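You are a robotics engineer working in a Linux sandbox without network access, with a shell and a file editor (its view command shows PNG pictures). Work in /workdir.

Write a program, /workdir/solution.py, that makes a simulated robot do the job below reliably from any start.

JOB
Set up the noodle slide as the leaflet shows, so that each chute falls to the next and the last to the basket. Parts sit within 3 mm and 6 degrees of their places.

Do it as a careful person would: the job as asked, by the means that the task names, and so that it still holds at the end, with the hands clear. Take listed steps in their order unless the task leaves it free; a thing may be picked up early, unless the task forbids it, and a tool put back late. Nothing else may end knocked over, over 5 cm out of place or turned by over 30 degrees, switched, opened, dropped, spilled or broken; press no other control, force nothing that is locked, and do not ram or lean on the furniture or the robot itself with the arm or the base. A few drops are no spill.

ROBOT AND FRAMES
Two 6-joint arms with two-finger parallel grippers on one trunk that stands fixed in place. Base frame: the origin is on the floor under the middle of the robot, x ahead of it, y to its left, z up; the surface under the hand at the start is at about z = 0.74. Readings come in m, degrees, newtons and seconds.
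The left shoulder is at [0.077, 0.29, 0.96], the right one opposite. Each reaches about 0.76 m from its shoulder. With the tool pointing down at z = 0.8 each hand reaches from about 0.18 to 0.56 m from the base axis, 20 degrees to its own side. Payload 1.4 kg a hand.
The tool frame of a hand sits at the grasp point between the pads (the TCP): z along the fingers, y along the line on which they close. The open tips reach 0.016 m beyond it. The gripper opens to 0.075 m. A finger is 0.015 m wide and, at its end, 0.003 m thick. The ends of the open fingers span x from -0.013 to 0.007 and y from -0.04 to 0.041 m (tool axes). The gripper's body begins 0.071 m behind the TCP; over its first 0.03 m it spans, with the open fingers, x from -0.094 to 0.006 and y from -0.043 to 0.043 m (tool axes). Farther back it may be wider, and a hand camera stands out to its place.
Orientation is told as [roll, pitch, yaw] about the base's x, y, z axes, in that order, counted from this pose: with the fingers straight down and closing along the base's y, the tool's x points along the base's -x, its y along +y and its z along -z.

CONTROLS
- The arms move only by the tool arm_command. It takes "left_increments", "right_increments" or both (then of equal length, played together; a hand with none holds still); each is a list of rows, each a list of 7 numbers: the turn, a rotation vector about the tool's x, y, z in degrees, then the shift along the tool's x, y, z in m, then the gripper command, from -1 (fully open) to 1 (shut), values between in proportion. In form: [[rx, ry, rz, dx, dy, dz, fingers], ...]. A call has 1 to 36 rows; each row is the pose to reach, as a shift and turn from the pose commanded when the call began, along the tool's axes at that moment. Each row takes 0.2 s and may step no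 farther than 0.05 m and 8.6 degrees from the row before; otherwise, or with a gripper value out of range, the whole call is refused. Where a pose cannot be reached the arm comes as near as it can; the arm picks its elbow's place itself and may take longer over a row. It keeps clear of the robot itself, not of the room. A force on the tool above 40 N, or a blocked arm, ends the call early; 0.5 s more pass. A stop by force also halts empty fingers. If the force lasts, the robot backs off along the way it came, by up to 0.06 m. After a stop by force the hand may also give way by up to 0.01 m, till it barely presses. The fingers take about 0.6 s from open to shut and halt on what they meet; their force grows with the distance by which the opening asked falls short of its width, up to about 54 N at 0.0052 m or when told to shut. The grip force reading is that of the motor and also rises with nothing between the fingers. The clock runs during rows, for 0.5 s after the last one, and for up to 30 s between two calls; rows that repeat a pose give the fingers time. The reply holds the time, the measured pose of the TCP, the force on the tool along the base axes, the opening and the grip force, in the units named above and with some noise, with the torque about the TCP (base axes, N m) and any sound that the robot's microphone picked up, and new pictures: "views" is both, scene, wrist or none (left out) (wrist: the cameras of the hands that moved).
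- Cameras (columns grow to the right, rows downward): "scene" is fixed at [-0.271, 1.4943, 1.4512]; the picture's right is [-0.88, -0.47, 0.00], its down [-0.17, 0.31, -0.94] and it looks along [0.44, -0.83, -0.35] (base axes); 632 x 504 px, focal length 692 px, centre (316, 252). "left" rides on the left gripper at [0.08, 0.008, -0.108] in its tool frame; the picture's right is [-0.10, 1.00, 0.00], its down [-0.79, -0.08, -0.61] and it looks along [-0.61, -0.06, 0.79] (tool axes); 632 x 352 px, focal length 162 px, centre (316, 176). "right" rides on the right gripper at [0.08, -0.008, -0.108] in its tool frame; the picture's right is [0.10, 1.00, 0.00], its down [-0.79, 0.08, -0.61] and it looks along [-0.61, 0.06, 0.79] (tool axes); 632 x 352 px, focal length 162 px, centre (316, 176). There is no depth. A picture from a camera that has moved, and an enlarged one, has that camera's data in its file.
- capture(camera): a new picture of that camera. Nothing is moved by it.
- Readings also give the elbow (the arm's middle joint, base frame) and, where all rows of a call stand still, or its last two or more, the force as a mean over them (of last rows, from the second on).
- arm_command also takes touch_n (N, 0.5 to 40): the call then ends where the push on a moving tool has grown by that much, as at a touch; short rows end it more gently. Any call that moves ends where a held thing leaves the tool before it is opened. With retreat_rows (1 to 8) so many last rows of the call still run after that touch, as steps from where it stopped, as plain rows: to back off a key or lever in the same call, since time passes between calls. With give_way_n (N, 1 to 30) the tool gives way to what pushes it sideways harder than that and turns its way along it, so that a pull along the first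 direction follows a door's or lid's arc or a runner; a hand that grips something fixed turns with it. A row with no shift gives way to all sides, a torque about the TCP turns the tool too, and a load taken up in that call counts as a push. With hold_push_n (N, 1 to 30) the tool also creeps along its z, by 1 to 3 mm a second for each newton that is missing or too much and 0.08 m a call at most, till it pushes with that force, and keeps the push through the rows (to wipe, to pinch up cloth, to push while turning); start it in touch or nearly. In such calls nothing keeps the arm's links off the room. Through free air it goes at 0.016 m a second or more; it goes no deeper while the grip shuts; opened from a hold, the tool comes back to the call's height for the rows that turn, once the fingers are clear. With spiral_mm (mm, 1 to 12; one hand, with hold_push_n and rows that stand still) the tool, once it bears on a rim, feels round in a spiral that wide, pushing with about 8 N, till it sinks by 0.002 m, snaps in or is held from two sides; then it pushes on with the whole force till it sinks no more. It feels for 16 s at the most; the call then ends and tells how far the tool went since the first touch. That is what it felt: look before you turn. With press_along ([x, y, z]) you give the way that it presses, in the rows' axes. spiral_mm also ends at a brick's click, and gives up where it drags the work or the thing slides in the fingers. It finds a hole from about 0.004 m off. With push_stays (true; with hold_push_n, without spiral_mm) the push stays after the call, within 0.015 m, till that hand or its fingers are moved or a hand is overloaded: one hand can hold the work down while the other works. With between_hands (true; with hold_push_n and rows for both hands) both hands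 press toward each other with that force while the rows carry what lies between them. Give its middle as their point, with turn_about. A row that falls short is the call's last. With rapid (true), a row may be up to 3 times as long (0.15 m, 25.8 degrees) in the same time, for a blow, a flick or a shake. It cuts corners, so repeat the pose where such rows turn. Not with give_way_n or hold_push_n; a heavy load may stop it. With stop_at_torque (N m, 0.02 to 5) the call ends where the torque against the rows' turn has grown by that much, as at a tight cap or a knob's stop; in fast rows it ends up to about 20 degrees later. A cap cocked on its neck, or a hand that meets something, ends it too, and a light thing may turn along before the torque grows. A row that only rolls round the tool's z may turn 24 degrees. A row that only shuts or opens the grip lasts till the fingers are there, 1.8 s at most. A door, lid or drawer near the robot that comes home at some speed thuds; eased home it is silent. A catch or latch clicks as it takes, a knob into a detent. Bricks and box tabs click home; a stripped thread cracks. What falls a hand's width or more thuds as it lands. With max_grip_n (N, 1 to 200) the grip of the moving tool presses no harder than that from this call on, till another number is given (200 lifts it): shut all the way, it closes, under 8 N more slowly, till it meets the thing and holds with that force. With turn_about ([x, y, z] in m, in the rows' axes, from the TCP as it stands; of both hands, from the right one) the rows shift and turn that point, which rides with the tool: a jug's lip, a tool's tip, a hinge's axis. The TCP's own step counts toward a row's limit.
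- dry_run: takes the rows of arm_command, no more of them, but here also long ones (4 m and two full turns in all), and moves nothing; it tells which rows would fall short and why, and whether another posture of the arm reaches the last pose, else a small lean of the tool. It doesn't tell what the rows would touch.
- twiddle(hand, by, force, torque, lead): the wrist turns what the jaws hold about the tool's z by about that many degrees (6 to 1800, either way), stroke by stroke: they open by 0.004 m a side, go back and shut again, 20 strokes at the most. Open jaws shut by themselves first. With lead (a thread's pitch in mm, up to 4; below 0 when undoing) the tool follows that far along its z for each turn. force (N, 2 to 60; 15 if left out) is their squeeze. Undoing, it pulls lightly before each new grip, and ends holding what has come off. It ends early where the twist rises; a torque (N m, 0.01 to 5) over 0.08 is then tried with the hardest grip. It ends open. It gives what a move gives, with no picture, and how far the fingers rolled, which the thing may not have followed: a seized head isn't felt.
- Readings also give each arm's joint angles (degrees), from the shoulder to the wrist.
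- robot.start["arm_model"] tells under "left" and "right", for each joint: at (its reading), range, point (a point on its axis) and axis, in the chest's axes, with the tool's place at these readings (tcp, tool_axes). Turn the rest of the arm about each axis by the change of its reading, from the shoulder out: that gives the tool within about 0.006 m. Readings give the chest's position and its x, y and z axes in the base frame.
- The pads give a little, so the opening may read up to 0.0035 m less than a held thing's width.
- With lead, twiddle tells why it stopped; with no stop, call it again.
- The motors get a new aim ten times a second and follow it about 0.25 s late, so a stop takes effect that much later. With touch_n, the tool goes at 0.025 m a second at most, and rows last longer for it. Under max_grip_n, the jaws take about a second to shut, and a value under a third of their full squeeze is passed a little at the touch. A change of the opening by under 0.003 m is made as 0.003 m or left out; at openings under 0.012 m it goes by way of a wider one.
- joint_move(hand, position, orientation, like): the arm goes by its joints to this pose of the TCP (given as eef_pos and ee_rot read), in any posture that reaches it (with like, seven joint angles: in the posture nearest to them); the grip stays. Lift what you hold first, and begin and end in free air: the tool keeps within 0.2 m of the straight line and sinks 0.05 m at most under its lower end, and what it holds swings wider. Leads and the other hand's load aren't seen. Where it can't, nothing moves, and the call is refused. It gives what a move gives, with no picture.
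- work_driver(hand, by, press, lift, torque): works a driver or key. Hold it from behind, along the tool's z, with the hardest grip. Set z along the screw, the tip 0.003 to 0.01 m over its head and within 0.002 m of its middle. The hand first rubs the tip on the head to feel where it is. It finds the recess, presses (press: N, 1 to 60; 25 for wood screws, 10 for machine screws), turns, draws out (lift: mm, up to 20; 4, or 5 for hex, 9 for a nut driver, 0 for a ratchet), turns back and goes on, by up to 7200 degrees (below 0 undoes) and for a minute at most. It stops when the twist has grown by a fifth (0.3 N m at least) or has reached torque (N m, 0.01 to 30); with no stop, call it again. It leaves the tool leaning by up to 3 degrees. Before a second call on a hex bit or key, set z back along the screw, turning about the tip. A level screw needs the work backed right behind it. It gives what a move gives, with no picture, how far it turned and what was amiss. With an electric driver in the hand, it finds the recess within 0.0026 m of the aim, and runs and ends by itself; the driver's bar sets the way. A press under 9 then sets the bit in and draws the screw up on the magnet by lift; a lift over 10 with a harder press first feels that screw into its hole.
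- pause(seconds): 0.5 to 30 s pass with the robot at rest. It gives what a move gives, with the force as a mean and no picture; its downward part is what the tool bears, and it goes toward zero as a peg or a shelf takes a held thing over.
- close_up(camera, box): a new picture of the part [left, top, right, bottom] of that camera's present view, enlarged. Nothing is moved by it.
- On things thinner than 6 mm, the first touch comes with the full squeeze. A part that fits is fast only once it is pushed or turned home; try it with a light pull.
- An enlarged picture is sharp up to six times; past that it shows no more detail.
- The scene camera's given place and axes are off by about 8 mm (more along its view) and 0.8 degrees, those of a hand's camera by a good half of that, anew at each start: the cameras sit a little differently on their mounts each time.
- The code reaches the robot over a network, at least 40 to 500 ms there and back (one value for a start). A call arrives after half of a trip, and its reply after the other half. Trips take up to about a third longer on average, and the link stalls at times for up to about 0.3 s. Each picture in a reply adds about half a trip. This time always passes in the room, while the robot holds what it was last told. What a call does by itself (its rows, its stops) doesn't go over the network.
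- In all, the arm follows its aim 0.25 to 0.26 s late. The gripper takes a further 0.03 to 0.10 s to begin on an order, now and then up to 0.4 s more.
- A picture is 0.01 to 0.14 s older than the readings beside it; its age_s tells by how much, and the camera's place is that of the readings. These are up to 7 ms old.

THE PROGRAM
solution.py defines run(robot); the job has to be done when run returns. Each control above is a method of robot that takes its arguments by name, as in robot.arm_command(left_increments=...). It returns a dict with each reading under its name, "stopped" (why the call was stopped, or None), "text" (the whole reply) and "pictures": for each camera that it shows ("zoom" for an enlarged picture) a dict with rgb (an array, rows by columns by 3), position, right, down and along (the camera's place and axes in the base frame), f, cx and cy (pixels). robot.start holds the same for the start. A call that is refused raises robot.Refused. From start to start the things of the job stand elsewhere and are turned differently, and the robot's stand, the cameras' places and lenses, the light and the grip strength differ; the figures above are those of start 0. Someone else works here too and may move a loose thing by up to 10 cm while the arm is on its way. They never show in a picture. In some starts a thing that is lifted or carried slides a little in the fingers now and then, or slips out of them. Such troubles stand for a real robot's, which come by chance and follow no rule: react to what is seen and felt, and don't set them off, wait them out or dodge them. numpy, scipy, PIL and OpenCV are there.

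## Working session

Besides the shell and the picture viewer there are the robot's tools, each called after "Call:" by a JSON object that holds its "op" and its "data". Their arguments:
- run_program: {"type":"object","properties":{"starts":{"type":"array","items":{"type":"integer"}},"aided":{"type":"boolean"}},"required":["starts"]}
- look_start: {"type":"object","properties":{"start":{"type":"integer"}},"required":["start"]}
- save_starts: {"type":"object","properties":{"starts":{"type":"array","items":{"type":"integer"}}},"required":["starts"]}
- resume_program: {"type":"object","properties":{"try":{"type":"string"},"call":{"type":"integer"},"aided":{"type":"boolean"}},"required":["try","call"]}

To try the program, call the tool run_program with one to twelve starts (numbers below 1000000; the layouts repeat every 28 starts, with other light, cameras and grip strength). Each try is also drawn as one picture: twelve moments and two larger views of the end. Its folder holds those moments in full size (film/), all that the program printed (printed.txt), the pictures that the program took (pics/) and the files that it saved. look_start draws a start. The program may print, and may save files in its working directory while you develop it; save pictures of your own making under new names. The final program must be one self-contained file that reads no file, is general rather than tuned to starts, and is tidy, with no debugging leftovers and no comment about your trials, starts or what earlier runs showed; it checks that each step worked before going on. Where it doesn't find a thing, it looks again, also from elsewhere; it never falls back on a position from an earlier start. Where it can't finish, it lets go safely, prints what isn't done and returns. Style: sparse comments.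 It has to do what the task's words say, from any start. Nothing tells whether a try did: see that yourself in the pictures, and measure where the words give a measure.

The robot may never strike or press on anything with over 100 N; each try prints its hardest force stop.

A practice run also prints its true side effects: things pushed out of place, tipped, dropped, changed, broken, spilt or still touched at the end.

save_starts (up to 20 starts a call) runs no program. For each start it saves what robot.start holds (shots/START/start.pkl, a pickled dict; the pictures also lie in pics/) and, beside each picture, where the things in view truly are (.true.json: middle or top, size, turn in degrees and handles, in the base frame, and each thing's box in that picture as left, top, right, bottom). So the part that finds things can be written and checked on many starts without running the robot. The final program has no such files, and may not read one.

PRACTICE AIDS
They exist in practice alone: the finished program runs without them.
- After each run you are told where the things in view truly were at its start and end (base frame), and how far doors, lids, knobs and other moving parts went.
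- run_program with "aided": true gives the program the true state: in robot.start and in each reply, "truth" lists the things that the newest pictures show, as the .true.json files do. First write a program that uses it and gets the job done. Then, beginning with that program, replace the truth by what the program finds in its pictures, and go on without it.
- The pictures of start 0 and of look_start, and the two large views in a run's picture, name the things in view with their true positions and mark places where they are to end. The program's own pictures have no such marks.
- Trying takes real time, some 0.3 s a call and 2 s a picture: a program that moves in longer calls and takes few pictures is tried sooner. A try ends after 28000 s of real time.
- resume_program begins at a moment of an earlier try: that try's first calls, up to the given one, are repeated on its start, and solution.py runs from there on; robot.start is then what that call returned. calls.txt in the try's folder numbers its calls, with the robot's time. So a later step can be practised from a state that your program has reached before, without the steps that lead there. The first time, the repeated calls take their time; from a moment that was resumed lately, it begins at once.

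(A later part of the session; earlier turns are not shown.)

```bash
cd /workdir && cat src/fit.py src/dev.py
```

```text
# ------------------------------------------------- fitting shapes to pictures

def spread(metres, degrees):
    """Covariance of a pose, along and about its own axes."""
    return np.diag(np.r_[np.broadcast_to(metres, 3), rad(np.broadcast_to(degrees, 3))] ** 2)


def carried(D):
    """Maps a small motion of a frame to that of a frame fixed to it at D."""
    R, (x, y, z), out = D[:3, :3].T, D[:3, 3], np.zeros((6, 6))
    out[:3, :3], out[:3, 3:], out[3:, 3:] = R, R @ np.array([[0, z, -y], [-z, 0, x], [y, -x, 0]]), R
    return out


def felt_at(D, doubt):
    return carried(D) @ doubt @ carried(D).T


def level_doubt(T, metres, degrees):
    """A doubt given along and about the room's axes, in those of the pose T."""
    return felt_at(pose(T[:3, :3]), spread(metres, degrees))


class Body:
    """A pose, maybe riding on another body."""

    def __init__(self, T, shape=None, parent=None):
        self.T, self.shape, self.parent = T, shape, parent
        self.match, self.detail, self.seen = 0.0, 0.0, 0

    def place(self):
        return self.T if self.parent is None else self.parent.place() @ self.T

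    def chain(self):
        return [self] + (self.parent.chain() if self.parent else [])

    def step(self, d):
        self.T = nudge(self.T, d)

    def lever(self, place):
        return carried(inv(self.place()) @ place)

    def corners(self, margin=0.0):
        return apply(self.place(), self.shape.middle + CORNERS * (self.shape.high - self.shape.middle + margin))


class View:
    """A picture taken by a camera, which is a body; `screen` holds what of the robot may be in the way."""

    def __init__(self, picture, camera, grey, screen=()):
        self.rgb, self.camera, self.grey, self.screen = picture['rgb'], camera, grey, list(screen)
        self.f, self.centre = picture['f'], np.array([picture['cx'], picture['cy']]) - 0.5
        self.size = np.array(self.rgb.shape[1::-1])
        self.n = picture.get('n')  #DBG
        self.smooth = cv2.GaussianBlur(self.rgb.astype(np.float32), (0, 0), 0.7)

    def pixels(self, X):
        return self.centre + self.f * X[..., :2] / np.maximum(X[..., 2:], 1e-3)

    def project(self, P):
        return self.pixels(apply(inv(self.camera.place()), P))

    def rays(self, pixels):
        d = (np.asarray(pixels, float) - self.centre) / self.f
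        return np.concatenate([d, np.ones(d.shape[:-1] + (1,))], -1)

    def on_level(self, pixels, z):
        T = self.camera.place()
        d = self.rays(pixels) @ T[:3, :3].T
        return T[:3, 3] + d * ((z - T[2, 3]) / np.minimum(d[..., 2:], -1e-6))

    def inside(self, pixels, border=0):
        return ((pixels >= border) & (pixels <= self.size - 1 - border)).all(-1)

    def box_round(self, points):
        """The smallest sharp part of the view that holds the points."""
        p = np.clip(self.project(points), 0, self.size)
        half = self.size / 2 * np.clip((np.ptp(p, axis=0) / self.size).max(), 1 / 6, 1)
        middle = np.clip((p.min(0) + p.max(0)) / 2, half, self.size - half)
        return [int(round(v)) for v in (*(middle - half), *(middle + half))]

    def trace(self, rays, bodies):
        """Depth and paint of what each ray meets first."""
        depth, paint = np.full(len(rays), np.inf), np.zeros(len(rays), int)
        camera = self.camera.place()
        for body in list(bodies) + self.screen:
            D = inv(body.place()) @ camera
            local = rays @ D[:3, :3].T
            step = 1 / np.where(np.abs(local) < 1e-9, 1e-9, local)
            a, b = (body.shape.low - D[:3, 3]) * step, (body.shape.high - D[:3, 3]) * step
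            near = np.flatnonzero(np.maximum(np.minimum(a, b).max(1), 0) <= np.maximum(a, b).min(1))
            for i in np.array_split(near, len(near) // 4000 + 1) if len(near) else ():
                d, tri = cast(D[:3, 3], local[i], body.shape.tris)
                wins = d < depth[i]
                depth[i[wins]], paint[i[wins]] = d[wins], body.shape.paint[tri[wins]]
        return depth, paint


class Outline:
    """Points on a body's visible edges in a view, and the picture's edges near them."""

    def __init__(self, view, body, bodies, spacing=4.0):
        self.view, self.body = view, body
        shape, D = body.shape, inv(view.camera.place()) @ body.place()
        facing = (shape.normals * (inv(D)[:3, 3] - shape.ends[:, :1])).sum(2) > 0
        rim = facing[:, 0] != facing[:, 1]
        edges = np.flatnonzero(rim | facing.all(1) & shape.crease)
        ends = apply(D, shape.ends[edges])
        length = norm(ends[:, 1] - ends[:, 0]) * view.f / np.maximum(ends[..., 2].min(1), 0.08)
        count = np.ceil(length / spacing).astype(int)
        e = np.repeat(edges, count)
        s = (np.arange(len(e)) - np.repeat(np.cumsum(count) - count, count) + 0.5) / np.repeat(count, count)
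        along = shape.ends[e, 1] - shape.ends[e, 0]
        P = shape.ends[e, 0] + s[:, None] * along
        X = apply(D, P)
        p = view.pixels(X)
        tangent = view.pixels(apply(D, P + 1e-4 * unit(along))) - p
        normal = unit(tangent)[:, ::-1] * [1, -1]
        face = np.where(facing[e, 0], 0, 1)
        into = view.pixels(apply(D, P + 1e-4 * shape.inward[e, face])) - p
        normal *= np.where((normal * into).sum(1) > 0, -1, 1)[:, None]
        cell = np.c_[np.floor(p / (0.7 * spacing)), np.round(1.3 * normal)]
        keep = np.flatnonzero((X[:, 2] > 0.03) & view.inside(p, 3))
        if len(keep):
            keep = keep[view.trace(view.rays(p[keep]), bodies)[0] > X[keep, 2] - 0.0008]
            keep = keep[np.unique(cell[keep], axis=0, return_index=True)[1]]
        faint = ~rim[e] & (shape.sides[e, 0] == shape.sides[e, 1])
        if len(keep):
            i, j = keep[spatial.cKDTree(p[keep]).query_pairs(4.5, output_type='ndarray')].T
            gap = np.abs(((p[i] - p[j]) * normal[i]).sum(1))
            crowded = (np.abs((normal[i] * normal[j]).sum(1)) > 0.9) & (gap > 0.6) & (gap < 3.2)
            keep = keep[~(faint[keep] & np.isin(keep, np.r_[i[crowded], j[crowded]]))]
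        self.P, self.p, self.normal, self.rim = P[keep], p[keep], normal[keep], rim[e[keep]]
        self.sheen = int(0.002 * view.f / max(D[2, 3], 0.1))  # so far in, a glossy flank mirrors its surroundings
        beside = np.concatenate([self.p - 2 * self.normal, self.p + 2 * self.normal])
        self.inner, self.outer = view.trace(view.rays(beside), bodies if len(keep) else [])[1].reshape(2, -1)

    def __len__(self):
        return len(self.P)

    def search(self, reach):
        """The likeliest edges on each normal: where they lie, and how well they suit."""
        t = np.arange(-reach - 3 - self.sheen, reach + 4, dtype=np.float32)
        line = self.p[:, None] + t[:, None] * self.normal[:, None]
        side = self.normal[:, None, ::-1] * [1, -1]
        colour = sum(cv2.remap(self.view.smooth, (line + k * side).astype(np.float32), None, cv2.INTER_LINEAR,
                               borderMode=cv2.BORDER_REPLICATE) for k in (-1.5, 0, 1.5)) / 3
        painted = self.paint_suits(colour)
        t, line, colour = t[self.sheen:], line[:, self.sheen:], colour[:, self.sheen:]
        slope = norm(colour[:, 3:-1] - colour[:, 1:-3]) / 2
        before, at, after = slope[:, :-2], slope[:, 1:-1], slope[:, 2:]
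        contrast = at / (2.5 + 0.03 * colour[:, 3:-3].mean(2))
        suits = np.where((at > before) & (at >= after), contrast ** 3 / (1 + contrast ** 3), 0)
        suits *= painted * self.view.inside(line[:, 3:-3], 2)
        where = t[3:-3] + 0.5 * (before - after) / np.minimum(before - 2 * at + after, -1e-6)
        best = np.argsort(-suits, axis=1)[:, :max(5, reach // 4)]
        self.where, self.suits = np.take_along_axis(where, best, 1), np.take_along_axis(suits, best, 1)

    def paint_suits(self, colour):
        like, rows = likeness(colour, self.view.grey), np.arange(len(colour))
        inner, outer, k = self.inner[:, None], self.outer[:, None], self.sheen
        own, shade = like[rows, :, self.inner], 0.6 * ramp(colour.max(2), 75, 45)
        within = np.where(inner == OTHER, 0.5, np.maximum(own[:, k + 1:-5], 0.6 * own[:, 1:-5 - k] * self.rim[:, None]))
        foreign = 1 - own[:, k + 5:-1] * np.where(np.isin(inner, (WHITE, CREAM, BLACK)), 0.5, 1)
        beyond = np.where(outer == OTHER, foreign, like[rows, k + 5:-1, self.outer])
        return (0.05 + 0.95 * np.maximum(within, shade[:, k + 1:-5])) * (0.25 + 0.75 * np.maximum(beyond, shade[:, k + 5:-1]))

    def linearise(self):
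        """How far each point has moved along its normal, and the derivative by the body's pose."""
        D = inv(self.view.camera.place()) @ self.body.place()
        X = apply(D, self.P)
        z = np.maximum(X[:, 2:], 1e-2)
        g = np.c_[self.normal, -(self.normal * X[:, :2] / z).sum(1)] * self.view.f / z @ D[:3, :3]
        return ((self.view.pixels(X) - self.p) * self.normal).sum(1), np.c_[g, np.cross(self.P, g)]

    def pull(self, now, width):
        """Weight of each point, and the way to the edge that it most likely belongs to."""
        gap = self.where - now[..., None]
        w = self.suits * np.exp(-0.5 * (gap / np.reshape(width, (-1, 1))) ** 2)
        total = w.sum(-1)
        return total / (total + 0.15), (w * gap).sum(-1) / (total + 1e-9)

    def trust(self, width):
        """Neighbouring points err together, so each counts for less than one."""
        return 1 / ((0.5 + 0.3 * width) ** 2 * max(4.0, len(self) / 40))


def outlines_of(views, bodies, sought, reach):
    outlines = [o for o in (Outline(v, b, bodies) for v in views for b in sought) if len(o)]
    for outline in outlines:
        outline.search(reach)
    return outlines


def grade(sought, outlines):
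    for body in sought:
        own = [o for o in outlines if o.body is body]
        weight = np.concatenate([o.pull(o.linearise()[0], 1.0)[0] for o in own] + [[0]])
        rim = np.concatenate([o.rim for o in own] + [[True]])
        body.seen, body.match, body.detail = rim.sum(), np.mean(weight[rim] > 0.5), weight.mean()


def motion(body, place, free):
    """How a frame at `place` that is fixed to the body moves with each of the free bodies."""
    out = np.zeros((6, 6 * len(free)))
    for link in body.chain() if body else ():
        if link in free:
            k = 6 * free.index(link)
            out[:, k:k + 6] = link.lever(place)
    return out


def fit(views, bodies, sought, free, doubt, reaches, rounds=5):
    """Moves the free bodies till the sought ones suit the views. Gives the step and the new doubt."""
    stiffness, taken = inv(doubt), np.zeros(len(doubt))
    for stage, reach in enumerate(reaches):
        outlines = outlines_of(views, bodies, sought, reach)
        levers = [motion(o.body, o.body.place(), free) - motion(o.view.camera, o.body.place(), free) for o in outlines]
        limits = [1.5 + 2 * np.sqrt(np.abs((J @ (M @ inv(stiffness) @ M.T) * J).sum(1)))
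                  for M, (_, J) in zip(levers, map(Outline.linearise, outlines))]
        last = reaches[stage + 1] / 3 if stage + 1 < len(reaches) else 0.8
        for widest in np.geomspace(reach / 2, last, rounds):
            H, b = stiffness.copy(), -stiffness @ taken
            for outline, M, limit in zip(outlines, levers, limits):
                now, J = outline.linearise()
                width = np.minimum(limit, widest)
                weight, gap = outline.pull(now, width)
                weight *= outline.trust(width)
                H += M.T @ (J.T @ (J * weight[:, None])) @ M
                b += M.T @ (J.T @ (weight * gap))
            doubt = inv(H)
            step = doubt @ b
            taken += step
            for body, d in zip(free, step.reshape(-1, 6)):
                body.step(d)
    grade(sought, outlines)
    return taken, (doubt + doubt.T) / 2


def cast_about(views, bodies, body, doubt, reach, starts=40):
    """Moves one body to the best of the poses that are reached from many starts within its doubt."""
    outlines = outlines_of(views, bodies, [body], reach)
    slopes, stiffness = [o.linearise()[1] for o in outlines], inv(doubt)
    x = np.random.default_rng(0).multivariate_normal(np.zeros(6), doubt, starts)
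    x[0] = 0
    for width in np.geomspace(reach / 5, 1.5, 10):
        H, b = np.tile(stiffness, (starts, 1, 1)), -x @ stiffness
        worth = (x * b).sum(1) / 2
        for outline, J in zip(outlines, slopes):
            weight, gap = outline.pull(x @ J.T, width)
            worth += weight.sum(1) / 2
            weight *= outline.trust(width)
            H += (J.T * weight[:, None]) @ J
            b += (weight * gap) @ J
        x = x + np.linalg.solve(H, b[..., None])[..., 0]
    body.step(x[worth.argmax()])


class Belief:
    """The joint doubt of all uncertain bodies: a Kalman filter on their poses."""

    def __init__(self):
        self.bodies, self.doubt = [], np.zeros((0, 0))

    def rows(self, bodies):
        return np.array([6 * self.bodies.index(b) + k for b in bodies for k in range(6)], int)

    def add(self, body, doubt):
        self.drop(body)
        self.bodies = self.bodies + [body]
        self.doubt = np.pad(self.doubt, (0, 6))
        self.loosen(body, doubt)
        return body

    def drop(self, *bodies):
        others = [b for b in self.bodies if b not in bodies]
        self.bodies, self.doubt = others, self.doubt[np.ix_(*[self.rows(others)] * 2)]

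    def loosen(self, body, doubt, keep=1.0):
        rows = self.rows([body])
        self.doubt[rows] *= keep
        self.doubt[:, rows] *= keep
        self.doubt[np.ix_(rows, rows)] += doubt

    def lever(self, body, frame):
        return motion(body, body.place(), self.bodies) - motion(frame, body.place(), self.bodies)

    def doubt_of(self, body, frame=None):
        M = self.lever(body, frame)
        return M @ self.doubt @ M.T

    def hang(self, body, parent):
        """Gives a body another parent, leaving it where it is."""
        F = np.eye(len(self.doubt))
        F[self.rows([body])] = self.lever(body, parent)
        self.doubt = F @ self.doubt @ F.T
        body.T, body.parent = inv(parent.place()) @ body.place() if parent else body.place(), parent
        self.loosen(body, spread(2e-5, 0.002))

    def freeze(self, body):
        """A copy that stays behind, yet still profits from what is learnt later."""
        copy = self.add(Body(np.eye(4), parent=body), np.zeros((6, 6)))
        self.hang(copy, None)
        return copy

    def save(self):
        return self.bodies, self.doubt.copy(), [dict(vars(b)) for b in self.bodies]

    def restore(self, saved):
        self.bodies, self.doubt = saved[0], saved[1].copy()
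        for body, state in zip(self.bodies, saved[2]):
            vars(body).update(state)

    def fit(self, views, bodies, sought, reaches):
        links = [link for body in [v.camera for v in views] + list(sought) for link in body.chain()]
        free = [b for b in self.bodies if b in links]
        rows = self.rows(free)
        before = self.doubt[np.ix_(rows, rows)]
        taken, after = fit(views, bodies, sought, free, before, reaches)
        gain = np.linalg.solve(before, self.doubt[rows]).T
        for body, d in zip(self.bodies, (gain @ taken).reshape(-1, 6)):
            if body not in free:
                body.step(d)
        self.doubt = self.doubt - gain @ (before - after) @ gain.T
        self.doubt = (self.doubt + self.doubt.T) / 2


import pickle as _pickle, time as _time, io as _io
np.set_printoptions(precision=2,suppress=True,linewidth=220)
_LOG=[None]; _T0=_time.time(); DEV={'rounds':9,'calls':0,'pics':0,'truth':{}, 'time':0}
def say(*a):
    if _LOG[0] is None: _LOG[0]=open(DEV.get('logname','log.txt'),'w')
    print('[%d p%d %ds]'%(DEV['calls'],DEV['pics'],_time.time()-_T0),*[round(float(x),2) if isinstance(x,(float,np.floating)) else x for x in a],file=_LOG[0],flush=True)
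def mmdeg(d): return (np.asarray(d)*[1000,1000,1000,57.3,57.3,57.3]).round(1)
def sd(C): return mmdeg(np.sqrt(np.diag(C)))
def where(T): return '(%.0f %.0f %.0f y%.0f t%.0f)'%(*(1000*T[:3,3]),deg(yaw_of(T)),deg(tilt_of(T)))
def keep(name,x): DEV.setdefault('kept',{}).setdefault(name,[]).append(x)
class Recorder:
    def __init__(s,robot):
        s.robot,s.start,s.Refused,s.out=robot,robot.start,robot.Refused,open('calls.pkl','wb'); s.write('start',{},robot.start)
    def write(s,name,kw,r):
        d=dict(r); d['pictures']={k:{**p,'rgb':None} for k,p in (r.get('pictures') or {}).items()}
        _pickle.dump((name,kw,d),s.out); s.out.flush()
        if r.get('truth'): DEV['truth']=r['truth']
    def __getattr__(s,name):
        def call(**kw):
            r=getattr(s.robot,name)(**kw); DEV['calls']+=1; DEV['pics']+=len(r.get('pictures') or {}); s.write(name,kw,r)
            for p in (r.get('pictures') or {}).values(): p['n']=DEV['calls']
            if name=='arm_command':
                t=[l for l in r['text'].split('\n') if not l.startswith(('left_','right_','time','chest')) and 'joints allow' not in l and 'stops so far' not in l]
                if t or r['stopped']: say('  NOTE',r['stopped'],str(t)[:300])
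            return r
        return call
PATIENCE=8
_run=run
def run(robot):
    try: _run(robot if DEV.get('replay') else Recorder(robot))
    except BaseException:
        import traceback; say(traceback.format_exc()); raise
    finally:
        if 'kept' in DEV and not DEV.get('replay'): _pickle.dump(DEV['kept'],open('kept.pkl','wb'))
_NAMES={'post':'post piece','cup':'dipping cup','dish':'spring onion dish','pump':'water pump','basket':'noodle basket','chute':'bamboo chute','riser':'riser pipe','base':'noodle slide base'}
def true_of(part,base):
    """estimate minus truth, in the base's frame"""
    T=DEV['truth']; ts=[t for v in (T.values() if isinstance(T,dict) else [T]) for t in (v['things'] if isinstance(v,dict) else v)] if T else []
    for t in ts:
        if t['name']==_NAMES['base']: DEV['tb']=t
    ts=[t for t in ts if t['name']==_NAMES.get(part.kind.name)]
    if not ts or 'tb' not in DEV: return ''
    B=upright((*DEV['tb']['centre'][:2],0.74),rad(DEV['tb']['yaw'])); P=B@inv(base.place())@part.place(); c=apply(P,part.shape.middle)
    t=min(ts,key=lambda t:norm(c-t['centre']))
    return 'ERR(%.0f %.0f %.0f y%.0f t%.0f/%s)'%(*(1000*(c-t['centre'])),wrap(deg(yaw_of(P))-t['yaw'],360/len(part.kind.turns)),deg(tilt_of(P)),t.get('tilt'))
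def snap(job,views,sought):
    if DEV.get('replay'): return
    if 'snaps' not in DEV: DEV['snaps']=open('snaps.pkl','wb')
    for v in views:
        scr=[('palm' if b.shape is PALM else 'cam' if b.shape is CAMERA_HOUSING else 2*abs(b.shape.points[:,1]).min(),b.place()) for b in v.screen]
        _pickle.dump((v.n,v.camera.place(),v.f,v.centre,v.grey,scr,[(t.kind.name,t.place(),t in sought) for t in job.things]),DEV['snaps'])
    DEV['snaps'].flush()
```

```bash
cd /workdir && cat src/arm.py src/seek.py; cat tmp/cs.py; cat tmp/pl.py; cat tmp/show.py
```

```text
# -------------------------------------------------------------------- the robot

class Setback(Exception):
    """A step that did not work out."""


def camera_of(picture):
    U, _, V = np.linalg.svd(np.c_[picture['right'], picture['down'], picture['along']])
    return pose(U @ V, picture['position'])


class Eye:
    def __init__(self, robot, name, camera):
        self.robot, self.name, self.camera = robot, name, camera
        first = robot.start['pictures'][name]
        self.whole = View(first, camera, grey_of(first['rgb']))

    def picture(self, box):
        return self.robot.close_up(camera=self.name, box=box)['pictures']['zoom']


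class Joints(Body):
    """The tool's pose by the joints' readings, whose errors are learnt."""

    def __init__(self, arm):
        super().__init__(None)
        self.arm, self.read, self.error = arm, np.zeros(6), np.zeros(6)

    def step(self, d):
        self.error = self.error + d
        self.T = self.arm.fk(self.read + self.error)

    def lever(self, place):
        return carried(inv(self.T) @ place) @ self.arm.jacobian(self.read + self.error)


class Arm(Chain):
    """Angles are the true ones: the readings with the learnt errors put right."""
    FLEX = spread(0.0008, 0.2)
    BALLS = [(1, (0.02, 0, 0.17), 0.06), (2, (0.04, 0, 0.29), 0.06), (2, (0.11, 0, 0.324), 0.05),
             (2, (0.19, 0, 0.324), 0.05), (2, (0.265, 0, 0.324), 0.055), (3, (0.3, 0, 0.36), 0.045),
             (3, (0.339, 0, 0.384), 0.05)]

    def __init__(self, robot, side, belief):
        self.robot, self.side, self.belief, self.sign = robot, side, belief, 1 if side == 'left' else -1
        super().__init__(self.sign)
        self.joints = belief.add(Joints(self), np.eye(6) * rad(2) ** 2)
        self.hand = belief.add(Body(np.eye(4), PALM, self.joints), self.FLEX)
        self.fingers = belief.add(Body(np.eye(4), None, self.hand), spread(0.0006, 0.3))
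        self.note(robot.start)
        self.aim, self.opening, self.held, self.held_width = self.reading, OPEN, None, 0.0
        self.mount = inv(self.reading) @ camera_of(robot.start['pictures'][side])
        self.eye = Eye(robot, side, belief.add(Body(self.mount, None, self.hand), spread(0.004, 0.5)))
        self.parking = rad([25 * self.sign, -35, 25, 25, 0, 0])

    @property
    def q(self):
        return self.joints.read + self.joints.error

    @property
    def tool(self):
        return self.fingers.place()

    def solve(self, tools):
        """Joint angles that come as near to the tool poses as the joints allow."""
        q = self.ik(tools @ inv(self.hand.T @ self.fingers.T), math.cos(rad(12)))
        return np.clip(q, self.LOW + self.joints.error + rad(1), self.HIGH + self.joints.error - rad(1))

    def note(self, reply):
        turn = Rotation.from_euler('xyz', reply[self.side + '_ee_rot'], degrees=True).as_matrix()
        self.width, self.force = reply[self.side + '_width'], np.array(reply[self.side + '_ft_force'])
        self.fingers.shape = fingers_shape(self.width)
        before = self.joints.read
        self.read(pose(turn @ TOOL_DOWN, reply[self.side + '_eef_pos']))
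        keep = 0.95 * math.exp(-norm(self.joints.read - before) / rad(25))
        self.hand.T = blend(np.eye(4), self.hand.T, keep)
        self.belief.loosen(self.hand, (1 - keep ** 2) * self.FLEX, keep)

    def read(self, T):
        q = self.ik(T)
        self.reading, self.joints.read = T, q if np.isfinite(q).all() else self.joints.read
        self.joints.step(0)

    def balls(self, q, width):
        """Balls that fill the arm and the hand, for rows of joint angles."""
        links, (centres, radii) = self.links(q), hand_balls(width)
        centres = [apply(links[k], [point]) for k, point, _ in self.BALLS] + [apply(links[-1] @ self.HOME, centres)]
        return np.concatenate(centres, -2), np.r_[[r for _, _, r in self.BALLS], radii]

    def view(self, points=None, box=None):
        picture = self.eye.picture(box or self.eye.whole.box_round(points))
        self.read(camera_of(picture) @ inv(self.mount))
        return View(picture, self.eye.camera, self.eye.whole.grey, [self.hand, self.fingers])

    def send(self, poses, **options):
        """Rows toward poses as they would be read."""
        fingers = 1 - 2 * self.opening / OPEN
        rows = [[float(v) for v in (*deg(d[3:]), *d[:3], fingers)] for d in offset(self.aim, np.array(poses))]
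        try:
            reply = self.robot.arm_command(**{self.side + '_increments': rows}, **options)
        except self.robot.Refused as why:
            raise Setback(why)
        self.note(reply)
        self.aim = self.reading if reply['stopped'] else poses[-1]
        if reply['stopped']:
            raise Setback(reply['stopped'])

    def rows(self, start, path, pace):
        """Rows along a path of joint angles, easing in and out."""
        path = np.concatenate([np.linspace(a, b, int(np.abs(b - a).max() / rad(3)) + 2)[1:]
                               for a, b in zip([self.ik(start) + self.joints.error, *path], path)])
        poses = np.r_[[start], self.fk(path - self.joints.error)]
        gaps = offset(poses[:-1], poses[1:])
        length = np.r_[0, np.cumsum(np.maximum(norm(gaps[:, :3]), norm(gaps[:, 3:]) / rad(200)) / pace + 1e-9)]
        count = int(length[-1]) + (3 if length[-1] > 0.7 else 1)
        speed = np.minimum(np.minimum(np.arange(count) + 1, np.arange(count)[::-1] + 1), 3)
        s = np.interp(np.cumsum(speed) / speed.sum() * length[-1], length, np.arange(len(length)))
        k = np.minimum(s.astype(int), len(gaps) - 1)
        return list(nudge(poses[k], gaps[k] * (s - k)[:, None]))

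    def follow(self, *legs, pace=0.03, rest=4, **options):
        """Goes along paths of joint angles, one after the other, and comes to rest."""
        rows = [self.aim]
        for leg in legs:
            rows += self.rows(rows[-1], leg, pace)
        rows = rows[1:] + rows[-1:] * rest
        for k in range(0, len(rows), 36):
            self.send(rows[k:k + 36], **options)
        lag = offset(self.aim, self.reading)
        if norm(lag[:3]) > 0.02 or norm(lag[3:]) > rad(5):
            say('LAG', mmdeg(lag))  #DBG
            self.aim = self.reading
            raise Setback('the arm fell short')

    def straight(self, *tools, **options):
        """Goes in straight lines through tool poses."""
        tools = [self.fk(self.ik(self.aim) + self.joints.error) @ self.hand.T @ self.fingers.T, *tools]
        self.follow(*[self.solve(blend(a, b, np.linspace(0, 1, 7)[1:])) for a, b in zip(tools, tools[1:])], **options)

    def grip(self, opening, force=200):
        self.opening = opening
        self.send([self.aim] * 4, max_grip_n=force)


# ------------------------------------------------------------- finding things

def sharpness(difference, level):
    contrast = difference / (6 + 0.07 * level)
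    return contrast ** 2 / (1 + contrast ** 2)


class Survey:
    """Several views laid over each other on level planes: where edges and paints agree, something stands."""
    CELL, LAYER, BINS, TOP = 0.0025, 0.006, 8, 0.07

    def __init__(self, views, low, high):
        self.views, self.layers = views, {}
        self.cells = np.stack(np.meshgrid(*[np.arange(a, b, self.CELL) for a, b in zip(low, high)], indexing='ij'), -1)
        self.size = self.cells.shape[:2]
        self.likeness, self.clear = [likeness(v.smooth, v.grey) for v in views], []
        for view in views:
            clear = np.ones(view.rgb.shape[:2], np.float32)
            for body in view.screen:
                for triangle in view.project(apply(body.place(), body.shape.tris)):
                    cv2.fillConvexPoly(clear, triangle.astype(np.int32), 0)
            self.clear.append(cv2.erode(clear, np.ones((9, 9)), borderValue=0))

    def sights(self, z):
        """For each view: the block of cells it shows at this height, their pixels, and how much it counts there."""
        points = np.dstack([self.cells, np.full(self.size, z)])
        for k, view in enumerate(self.views):
            pixels, eye = view.project(points).astype(np.float32), view.camera.place()[:3, 3]
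            weight = cv2.remap(self.clear[k], pixels, None, cv2.INTER_NEAREST) * ramp(norm(points - eye), 0.75, 0.3)
            for block in ndimage.find_objects((weight > 0).astype(int)):
                yield k, block, points[block], np.ascontiguousarray(pixels[block]), weight[block].astype(np.float32)

    def layer(self, n):
        """Maps of edges in each direction, then of each paint; from 0 to 255."""
        if n not in self.layers:
            total, count = np.zeros(self.size + (self.BINS + PAINTS,), np.float32), np.full(self.size, 0.02, np.float32)
            turn = np.arange(self.BINS) * math.pi / self.BINS
            for k, block, _, pixels, weight in self.sights(TABLE + n * self.LAYER):
                rgb = cv2.remap(self.views[k].smooth, pixels, None, cv2.INTER_LINEAR, borderMode=cv2.BORDER_REPLICATE)
                gx, gy = (cv2.Sobel(rgb, -1, *order, scale=0.25) for order in ((0, 1), (1, 0)))
                way = np.arctan2(2 * (gx * gy).sum(2), (gx * gx - gy * gy).sum(2)) / 2
                steep = norm(np.hypot(gx, gy))
                edges = sharpness(steep, rgb.mean(2))[..., None] * np.cos(way[..., None] - turn, dtype=np.float32) ** 12
                edges = cv2.dilate(edges * (steep > 0.6 * cv2.dilate(steep, np.ones((3, 3))))[..., None], np.ones((3, 3)))
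                paints = self.likeness[k][tuple(np.clip(pixels + 0.5, 0, self.views[k].size - 1).astype(int).T[::-1])].swapaxes(0, 1)
                paints[..., OTHER] = np.minimum(edges[..., :3].max(2), edges[..., 3:6].max(2))
                total[block] += weight[..., None] * np.dstack([np.maximum(edges - 0.5 * np.roll(edges, self.BINS // 2, 2), 0), paints])
                count[block] += weight
            self.layers[n] = np.ascontiguousarray(np.moveaxis(255 * total / count[..., None], 2, 0), np.uint8)
        return self.layers[n]

    def gather(self, points, channels, level):
        """The mean of the maps at these offsets from every cell."""
        total, (w, h) = np.zeros(self.size, np.uint16), self.size
        for (i, j), z, channel in zip(np.round(points[:, :2] / self.CELL).astype(int), points[:, 2], channels):
            if abs(i) < w and abs(j) < h:
                maps = self.layer(round((level + z - TABLE) / self.LAYER))[:, max(i, 0):w + min(i, 0), max(j, 0):h + min(j, 0)]
                total[max(-i, 0):w + min(-i, 0), max(-j, 0):h + min(-j, 0)] += maps[channel].max(0)
        return total / np.float32(255 * len(points))

    def scores(self, kind, rest, level):
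        """How well the thing's outline from above and its paint suit each cell, for some yaws."""
        above = View(dict(rgb=np.zeros((400, 400, 3)), f=2000, cx=200, cy=200), Body(pose(np.diag([1, -1, -1]), 3 * EZ)), None)
        body = Body(rest, kind.shape)
        outline = Outline(above, body, [body], 3)
        rim, core = apply(rest, outline.P), apply(rest, kind.core)
        some = np.flatnonzero(outline.rim & (rim[:, 2] < self.TOP))
        some, core = some[::len(some) // 80 + 1], core[core[:, 2] < self.TOP]
        rim, core, ways = rim[some], core[::len(core) // 40 + 1], np.arctan2(-outline.normal[some, 1], outline.normal[some, 0])
        span = np.diff(kind.yaws)[0] / (len(kind.turns) if abs(rest[2, 2]) > 0.99 else 1)
        yaws = kind.yaws[0] + np.linspace(0, span, int(span * norm(rim[:, :2]).max() / 0.006) + 2)[:-1]
        paints = [[self.BINS + p for p in kind.paints]] * len(core)
        for yaw in yaws:
            bins = np.round((ways + yaw) * self.BINS / math.pi).astype(int)[:, None] % self.BINS
            R = about(EZ, yaw)
            yield yaw, self.gather(rim @ R.T, bins, level) * self.gather(core @ R.T, paints, level)

    def poles(self, radius, level):
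        """How much each cell looks like the foot of a white pole."""
        total, count = np.zeros(self.size, np.float32), np.full(self.size, 3, np.float32)
        for z in np.arange(0.03, 0.18, 0.025):
            for k, block, points, _, weight in self.sights(level + z):
                view = self.views[k]
                across = unit(np.cross(points - view.camera.place()[:3, 3], EZ))
                inner, outer = (radius - 0.002) * across, (radius + 0.002) * across
                a, b, c, d, middle, above = (
                    cv2.remap(view.smooth, view.project(points + step).astype(np.float32), None, cv2.INTER_LINEAR)
                    for step in (-outer, -inner, inner, outer, 0, 0.012 * EZ))
                sides = np.minimum(sharpness(norm(a - b), b.mean(2)), sharpness(norm(d - c), c.mean(2)))
                even = 1 - sharpness(norm(middle - above), middle.mean(2))
                pole = sides * even * likeness(middle, view.grey)[..., WHITE] * ramp(np.minimum(b, c).mean(2) / (middle.mean(2) + 1), 0.3, 0.6)
                total[block] += weight * cv2.dilate(pole, np.ones((3, 3)))
                count[block] += weight
        yield 0.0, total / count

    def guesses(self, kind, rest, level):
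        """The likeliest places, each with a score and its likeliest poses."""
        standing = kind is RISER and rest[2, 2] > 0.9
        yaws, scores = zip(*(self.poles(kind.shape.high[0], level) if standing else self.scores(kind, rest, level)))
        scores = ndimage.gaussian_filter(np.array(scores), (0, 0.7, 0.7))
        best = scores.max(0)
        peaks = np.argwhere((best == ndimage.maximum_filter(best, 9)) & (best > 0.1))
        for i, j in peaks[np.argsort(-best[tuple(peaks.T)])[:80]]:
            near = scores[:, max(i - 4, 0):i + 5, max(j - 4, 0):j + 5]
            by_yaw = near.max((1, 2))
            tops = np.flatnonzero((by_yaw == ndimage.maximum_filter(by_yaw, 5, mode='wrap')) & (by_yaw > 0.7 * best[i, j]))
            tops = tops[np.argsort(-by_yaw[tops])[:2]]
            cells = [np.unravel_index(near[k].argmax(), near.shape[1:]) + np.maximum((i - 4, j - 4), 0) for k in tops]
            yield best[i, j], [upright((*self.cells[tuple(c)], level), yaws[k]) @ rest for k, c in zip(tops, cells)]


def level_at(points, things):
    """The height of the highest floor under these points."""
    return TABLE + max([t.kind.floor for t in things
                        if (np.abs(apply(inv(t.T), points)[..., :2]) < t.shape.high[:2]).all(-1).any()] + [0])


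def overlap(part, things):
    points = apply(part.place(), part.kind.core)
    return max([np.mean(distance(points, block) < 0.001) for thing in things if thing is not part
                for block in thing.solids() if not thing.kind.floor or thing.kind is BASE] + [0])


def settle(views, things, part, starts, doubt, reaches):
    """Moves a part to the best fit from several starts."""
    tries, bodies = [], [t for t in things if t is not part] + [part]
    for part.T in starts:
        fit(views, bodies, [part], [part], doubt, reaches)
        tries.append((part.detail, dict(vars(part))))
    vars(part).update(max(tries, key=lambda t: t[0])[1])
    return part


def candidates(survey, things, kind, rest, height, most):
    for score, starts in survey.guesses(kind, rest, height):
        part = Part(kind, starts[0])
        centre = apply(part.T, kind.shape.middle)
        level = level_at(centre if kind in STOCK else apply(part.T, kind.core), things)
        starts = [moved(T, (level - height) * EZ) for T in starts]
        part.T = starts[0]
        if abs(level - height) < 0.01 and overlap(part, things) < 0.1 and (level == TABLE or kind in STOCK):
            views = [v for v in survey.views if v.inside(v.project(centre), -60)]
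            doubt = level_doubt(part.T, [0.006, 0.006, 0.002], [1.5, 1.5, 15])
            part.score = score  #DBG
            yield settle(views, things, part, starts, doubt, (10, 5, 3))
            most -= 1
            if not most:
                return


def find(survey, things, kind, count, enough):
    """Adds up to `count` things of a kind; it is sought lying in other ways, or on the base, only if need be."""
    found = []
    for rests, height in (kind.rests[:1], 0.003), (kind.rests[1:], 0.003), (kind.rests * (kind in STOCK), BASE.floor):
        if len(found) < count:
            parts = [part for rest in rests for part in candidates(survey, things + found, kind, rest, TABLE + height, count - len(found) + 3)]
            for part in sorted(parts, key=lambda part: -part.match):
                if len(found) < count and part.match > enough and part.seen > 30 and overlap(part, found) < 0.1:
                    found.append(part)
            say('find', kind.name, *['%.2f%s%s' % (p.match, where(p.T), '*' * (p in found)) for p in parts if p.match > 0.4])  #DBG
    things += found
from sf import *
import re
def make(x):
    R,M,r,s,L,zc,al,fr,fx,dam=x
    TR=pose(about(EY,rad(al)),(fx/1000,0,zc/1000)); a=np.linspace(0,math.pi,15)
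    def bowl(r): return np.r_[[(-r,s)],np.c_[-r*np.cos(a),-r*np.sin(a)],[(r,s)]]
    def ring(section,x): return 1000*apply(TR,np.c_[np.full(len(section),x),section]/1000)
    wall=np.r_[bowl(R),[(M,s)],bowl(r)[::-1],[(-M,s)]]; seam=np.r_[bowl(M),[(M,s)],bowl(M)[::-1],[(-M,s)]]
    paints=[GREEN]*17+[CREAM]*18+[GREEN]; hub=np.zeros((17,2))
    def line(x,order): return loft([ring(np.r_[bowl(q),bowl(q)[::-1]],x) for q in (R,M,r)[::order]],[GREEN,CREAM][::order],ghost=[0,1])
    return Shape(loft([ring(seam,-L),ring(wall,-L),ring(wall,L),ring(seam,L)],[paints]*3),line(-L,1),line(L,1),
        loft([ring(hub,-L+.01),ring(bowl(r+.01),-L+.01),ring(bowl(r+.01),-L+dam),ring(hub,-L+dam)],CREAM),
        turned([(0,0),(fr,0),(fr,17.6)],GREEN))
def groups():
    out=[]
    for r in '020:0','020:1','020:4','020:7','020:13','019:9','019:5':
        d=rundir(r); by={s[0]:s for s in stream(d+'/snaps.pkl')}; on=False; cnt=0
        for l in open(d+'/log.txt'):
            m=re.match(r'\[(\d+) ',l)
            if not m: continue
            n=int(m.group(1))
            if 'PICK' in l: on='chute' in l; cnt=0
            if on and 'measured' in l and float(l.split('measured')[1].split('/')[0])>0.75:
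                cnt+=1
                if cnt==2: out+=[(r,[n-1]),(r,[n])]
            if on and 'stock' in l and 'chute' in l and cnt: out+=[(r,[n-1]),(r,[n])]; on=False
    return out
if __name__=='__main__':
    gs=groups(); print(len(gs))
    x,data=shapefit(gs,'chute',make,[20,19,17,9.4,85,34.2,4.8,13.5,0,3.5],[0,1,2,3,5,6,7,8,9],(8,5,4,3,3,2))
    pickle.dump(x,open('cx.pkl','wb'))
from util import *
G=load('kin','shape','colour','fit','parts','arm','seek','plan'); globals().update(G); G['say']=print
import time
NAMES={'post piece':POST,'dipping cup':CUP,'spring onion dish':DISH,'water pump':PUMP,'noodle basket':BASKET,'bamboo chute':CHUTE,'riser pipe':RISER,'noodle slide base':BASE}
class R: pass
def world(s,rng):
    tr={}
    for c in ['scene','left','right']:
        for t in json.load(open(f'/workdir/shots/{s}/pics/000_{c}.true.json'))['things']: tr[(t['name'],tuple(t['centre']))]=t
    things=[]
    for t in tr.values():
        k=NAMES.get(t['name'])
        if not k: continue
        rest=k.rests[1] if k is CHUTE and t['centre'][2]<0.76 else k.rests[0]
        T=upright((0,0,0),rad(t['yaw']))@rest; T=moved(T,np.array(t['centre'])-apply(T,k.shape.middle))
        if k is BASE: T[2,3]=0.74
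        things.append(Part(k,T))
    base=[t for t in things if t.kind is BASE][0]
    ri=[t for t in things if t.kind is RISER]
    if ri:
        ri=ri[0]; tray=Part(FIXTURES[0],upright((*apply(ri.T,(-0.064,-0.076,0))[:2],0.74),yaw_of(ri.T)+np.pi/2)); things.append(tray)
        while True:
            sp=Part(SPOUT,upright(apply(tray.T,(rng.uniform(0,0.1),rng.uniform(-0.08,0.1),0.005)),rng.uniform(0,7)))
            if clearance(apply(sp.T,SPOUT.skin)[None]+0.012*EZ,0,[b for t in things for b in t.solids()])[0]>0.008: break
        things.append(sp)
    far=apply(base.T,CORNERS*(0.15,0.118,0))[:,0].max()
    things.append(Part(FIXTURES[2],upright((far+0.04,base.T[1,3]-0.04,0.74))))
    r=R(); r.start=pickle.load(open(f'/workdir/shots/{s}/start.pkl','rb')); B=Belief()
    return things,base,[Arm(r,sd,B) for sd in ('left','right')]
def lean_of(T): return deg(np.arccos(-T[2,2]))
if __name__=='__main__':
  for s in map(int,sys.argv[1:]):
    things,base,arms=world(s,np.random.default_rng(s)); out=[]; t0=time.time()
    for slot in leaflet_steps():
        parts=[p for p in things if p.kind is slot.kind and not p.done]; txt=slot.kind.name[:2]+':'
        if not parts: out.append(txt+'-'); continue
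        for hop in range(4):
            cost,step=plan(arms,things,parts,base.T@slot.home)
            if step is None: txt+='FAIL'; part=parts[0]; break
            part,arm,g,stop=step; txt+='%s%.0f/%.0f'%(arm.side[0].upper(),cost,lean_of((base.T@slot.home if stop is None else stop)@part.kind.grasps[g]))
            if stop is None: break
            part.T=stop; txt+='>'; parts=[part]
        part.T=base.T@slot.home; part.done=True; out.append(txt)
    print(s,'%.0fs'%(time.time()-t0),*out,flush=True)
# show.py run n n n ... : overlays of the fitted outlines (yellow = matched)
from util import *
import os
G=load('kin','shape','colour','fit','parts'); globals().update(G)
KINDS={k.name:k for k in (*STOCK,*FIXTURES,BASE)}
def stream(path):
    out=[]; f=open(path,'rb')
    while True:
        try: out.append(pickle.load(f))
        except Exception: return out
def rundir(r): return glob.glob(f'/workdir/runs/{r.replace(":","_start")}')[0]
_F={}
def picfile(d,n,k='zoom'):
    if n==0: return f'{d}/pics/000_{k}.png'
    if d not in _F:
        ns=[i for i,c in enumerate(stream(d+'/calls.pkl')) if i and c[2]['pictures']]
        fs=sorted({int(os.path.basename(f).split('_')[0]) for f in glob.glob(d+'/pics/*.png')}-{0})
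        _F[d]=dict(zip(ns,fs))
    return f'{d}/pics/{_F[d][n]:03d}_{k}.png'
def scene_of(d,n,snaps=None):
    sn=[s for s in (snaps or stream(d+'/snaps.pkl')) if s[0]==n]
    rgb=np.array(Image.open(picfile(d,n)).convert('RGB'))
    if not sn: return rgb,None,None
    _,T,f,c,grey,scr,ths=sn[-1]
    v=View(dict(rgb=rgb,f=f,cx=c[0]+.5,cy=c[1]+.5),Body(T),grey,[Body(P,PALM if k=='palm' else CAMERA_HOUSING if k=='cam' else fingers_shape(k)) for k,P in scr])
    things=[Part(KINDS[k],P) for k,P,_ in ths]
    return v,things,[t for t,x in zip(things,ths) if x[2]]
if __name__=='__main__':
    d=rundir(sys.argv[1]); snaps=stream(d+'/snaps.pkl'); ims=[]
    for n in map(int,sys.argv[2:]):
        v,things,sought=scene_of(d,n,snaps)
        im=v if things is None else overlay(G,v,things,sought)
        if im.shape[0]>352 and len(sys.argv)>4: im=cv2.resize(im,None,fx=352/504,fy=352/504,interpolation=cv2.INTER_AREA)
        cv2.putText(im,str(n),(4,16),0,0.6,(255,0,0),2); ims.append(im)
    mont(ims,2,'/workdir/tmp/a.png')
```

```bash
cd /workdir && for s in 0 1 4 5 7 13; do echo "== $s"; grep -E 'SLID|left the tool' runs/020_start$s/log.txt | cut -c1-150 | head -8; done; cat runs/020_start4/printed.txt | head; ls runs | tail -8; cat tmp/util.py | head -50; cat tmp/ed.py
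```

```text
== 0
== 1
[156 p49 268s]   in hand [0.51 0.73 0.73] 3 0.95 SLID [-1.1 -0.  -1.5 -0.1  2.   0.7]
[463 p151 590s]   in hand [0.59 0.62 0.62] 3 0.85 SLID [ 2.2  0.  -0.1 -0.  -1.6 -0.2]
[493 p160 670s]   in hand [0.69 0.66 0.66] 3 0.81 SLID [ 0.3 -0.   0.8 -0.5 -0.1  0.6]
[611 p198 831s]   in hand [0.75 0.73 0.76] 3 0.97 SLID [-2.8  0.7 -0.  -0.3 -2.9 -0.5]
[615 p200 836s]   in hand [0.8  0.76 0.76] 3 0.97 SLID [ 0.6 -0.1  0.6  0.  -1.7 -0. ]
== 4
[70 p33 132s]   in hand [0.39 0.39 0.77] 3 0.99 SLID [ -9.8   0.1 -17.3  -1.3  -0.5  -1.1]
[150 p48 241s]   in hand [0.54 0.67 0.67] 3 0.92 SLID [-0.7  0.1 -0.9  0.1  3.6  0.5]
[216 p70 314s]   in hand [0.51 0.68 0.68] 3 0.95 SLID [ 0.6 -0.1  2.1  0.4  2.6  0. ]
[607 p188 795s]   in hand [0.18 0.22 0.39] 15 0.48 SLID [ 3.  -1.2  4.1 -3.1 -1.4 -1.9]
[612 p190 803s]   in hand [0.56 0.53 0.65] 3 0.82 SLID [ 0.3  1.1 -0.8 -6.2  0.4  5.3]
[639 p197 839s]   in hand [0.42 0.45 0.47] 15 0.71 SLID [11.1  0.2  3.5 -0.7  7.3 -0.5]
[645 p199 851s]   in hand [0.56 0.53 0.53] 15 0.72 SLID [ 6.9  3.1  7.3 -1.   7.4 -0.7]
== 5
[67 p30 121s]   NOTE stopped in row 6 (right hand): the held thing left the tool; the commanded pose is now the measured one ['stopped in row 6 (right
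[67 p30 121s] SETBACK stopped in row 6 (right hand): the held thing left the tool; the commanded pose is now the measured one
[134 p62 394s]   in hand [0.58 0.54 0.54] 6 0.9 SLID [ 5.2 -0.3  3.6  0.9 -5.9  0.5]
== 7
== 13
Not in place: highest chute, riser, spout
019_start5
019_start9
020_start0
020_start1
020_start13
020_start4
020_start5
020_start7
import sys, json, pickle, glob
sys.path.insert(0,'/workdir/src')
import numpy as np, cv2
from PIL import Image
np.set_printoptions(precision=4,suppress=True,linewidth=200)
def loadpic(path):
    d=json.load(open(path.replace('.png','.json')))
    d={k:(np.array(v) if isinstance(v,list) else v) for k,v in d.items()}
    d['rgb']=np.array(Image.open(path).convert('RGB')); return d
def mont(ims,n,out):
    h=max(i.shape[0] for i in ims); w=max(i.shape[1] for i in ims)
    M=np.zeros((h*((len(ims)+n-1)//n),w*n,3),np.uint8)
    for k,i in enumerate(ims): M[(k//n)*h:(k//n)*h+i.shape[0],(k%n)*w:(k%n)*w+i.shape[1]]=i
    Image.fromarray(M).save(out)
SRC=['/workdir/src']
def load(*names):
    g={}
    for n in names: exec(compile(open(f'{SRC[0]}/{n}.py').read(),f'{SRC[0]}/{n}.py','exec'),g)
    return g
def campose(p):
    T=np.eye(4); R=np.c_[p['right'],p['down'],p['along']]; U,_,V=np.linalg.svd(R); T[:3,:3]=U@V; T[:3,3]=p['position']; return T
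def overlay(G,view,bodies,sought=None,scale=1,crop=None):
    im=cv2.resize(view.rgb,None,fx=scale,fy=scale,interpolation=cv2.INTER_CUBIC)
    for b in (sought or bodies):
        o=G['Outline'](view,b,bodies)
        if not len(o): continue
        o.search(4); w,_=o.pull(np.zeros(len(o)),1.0)
        for p,ww in zip(o.p,w):
            q=np.round((p+0.5)*scale-0.5).astype(int)
            cv2.circle(im,tuple(int(v) for v in q),1 if scale>1 else 0,(255,255,0) if ww>0.5 else (255,0,255),-1)
    return im
def sub(f,a,b,n=1):
    s=open(f'/workdir/src/{f}.py').read(); assert s.count(a)>=1,(f,a); open(f'/workdir/src/{f}.py','w').write(s.replace(a,b) if n==0 else s.replace(a,b,n))
def between(f,a,b,new):
    s=open(f'/workdir/src/{f}.py').read(); i=s.index(a); j=s.index(b,i) if b else len(s); open(f'/workdir/src/{f}.py','w').write(s[:i]+new+s[j:])
```

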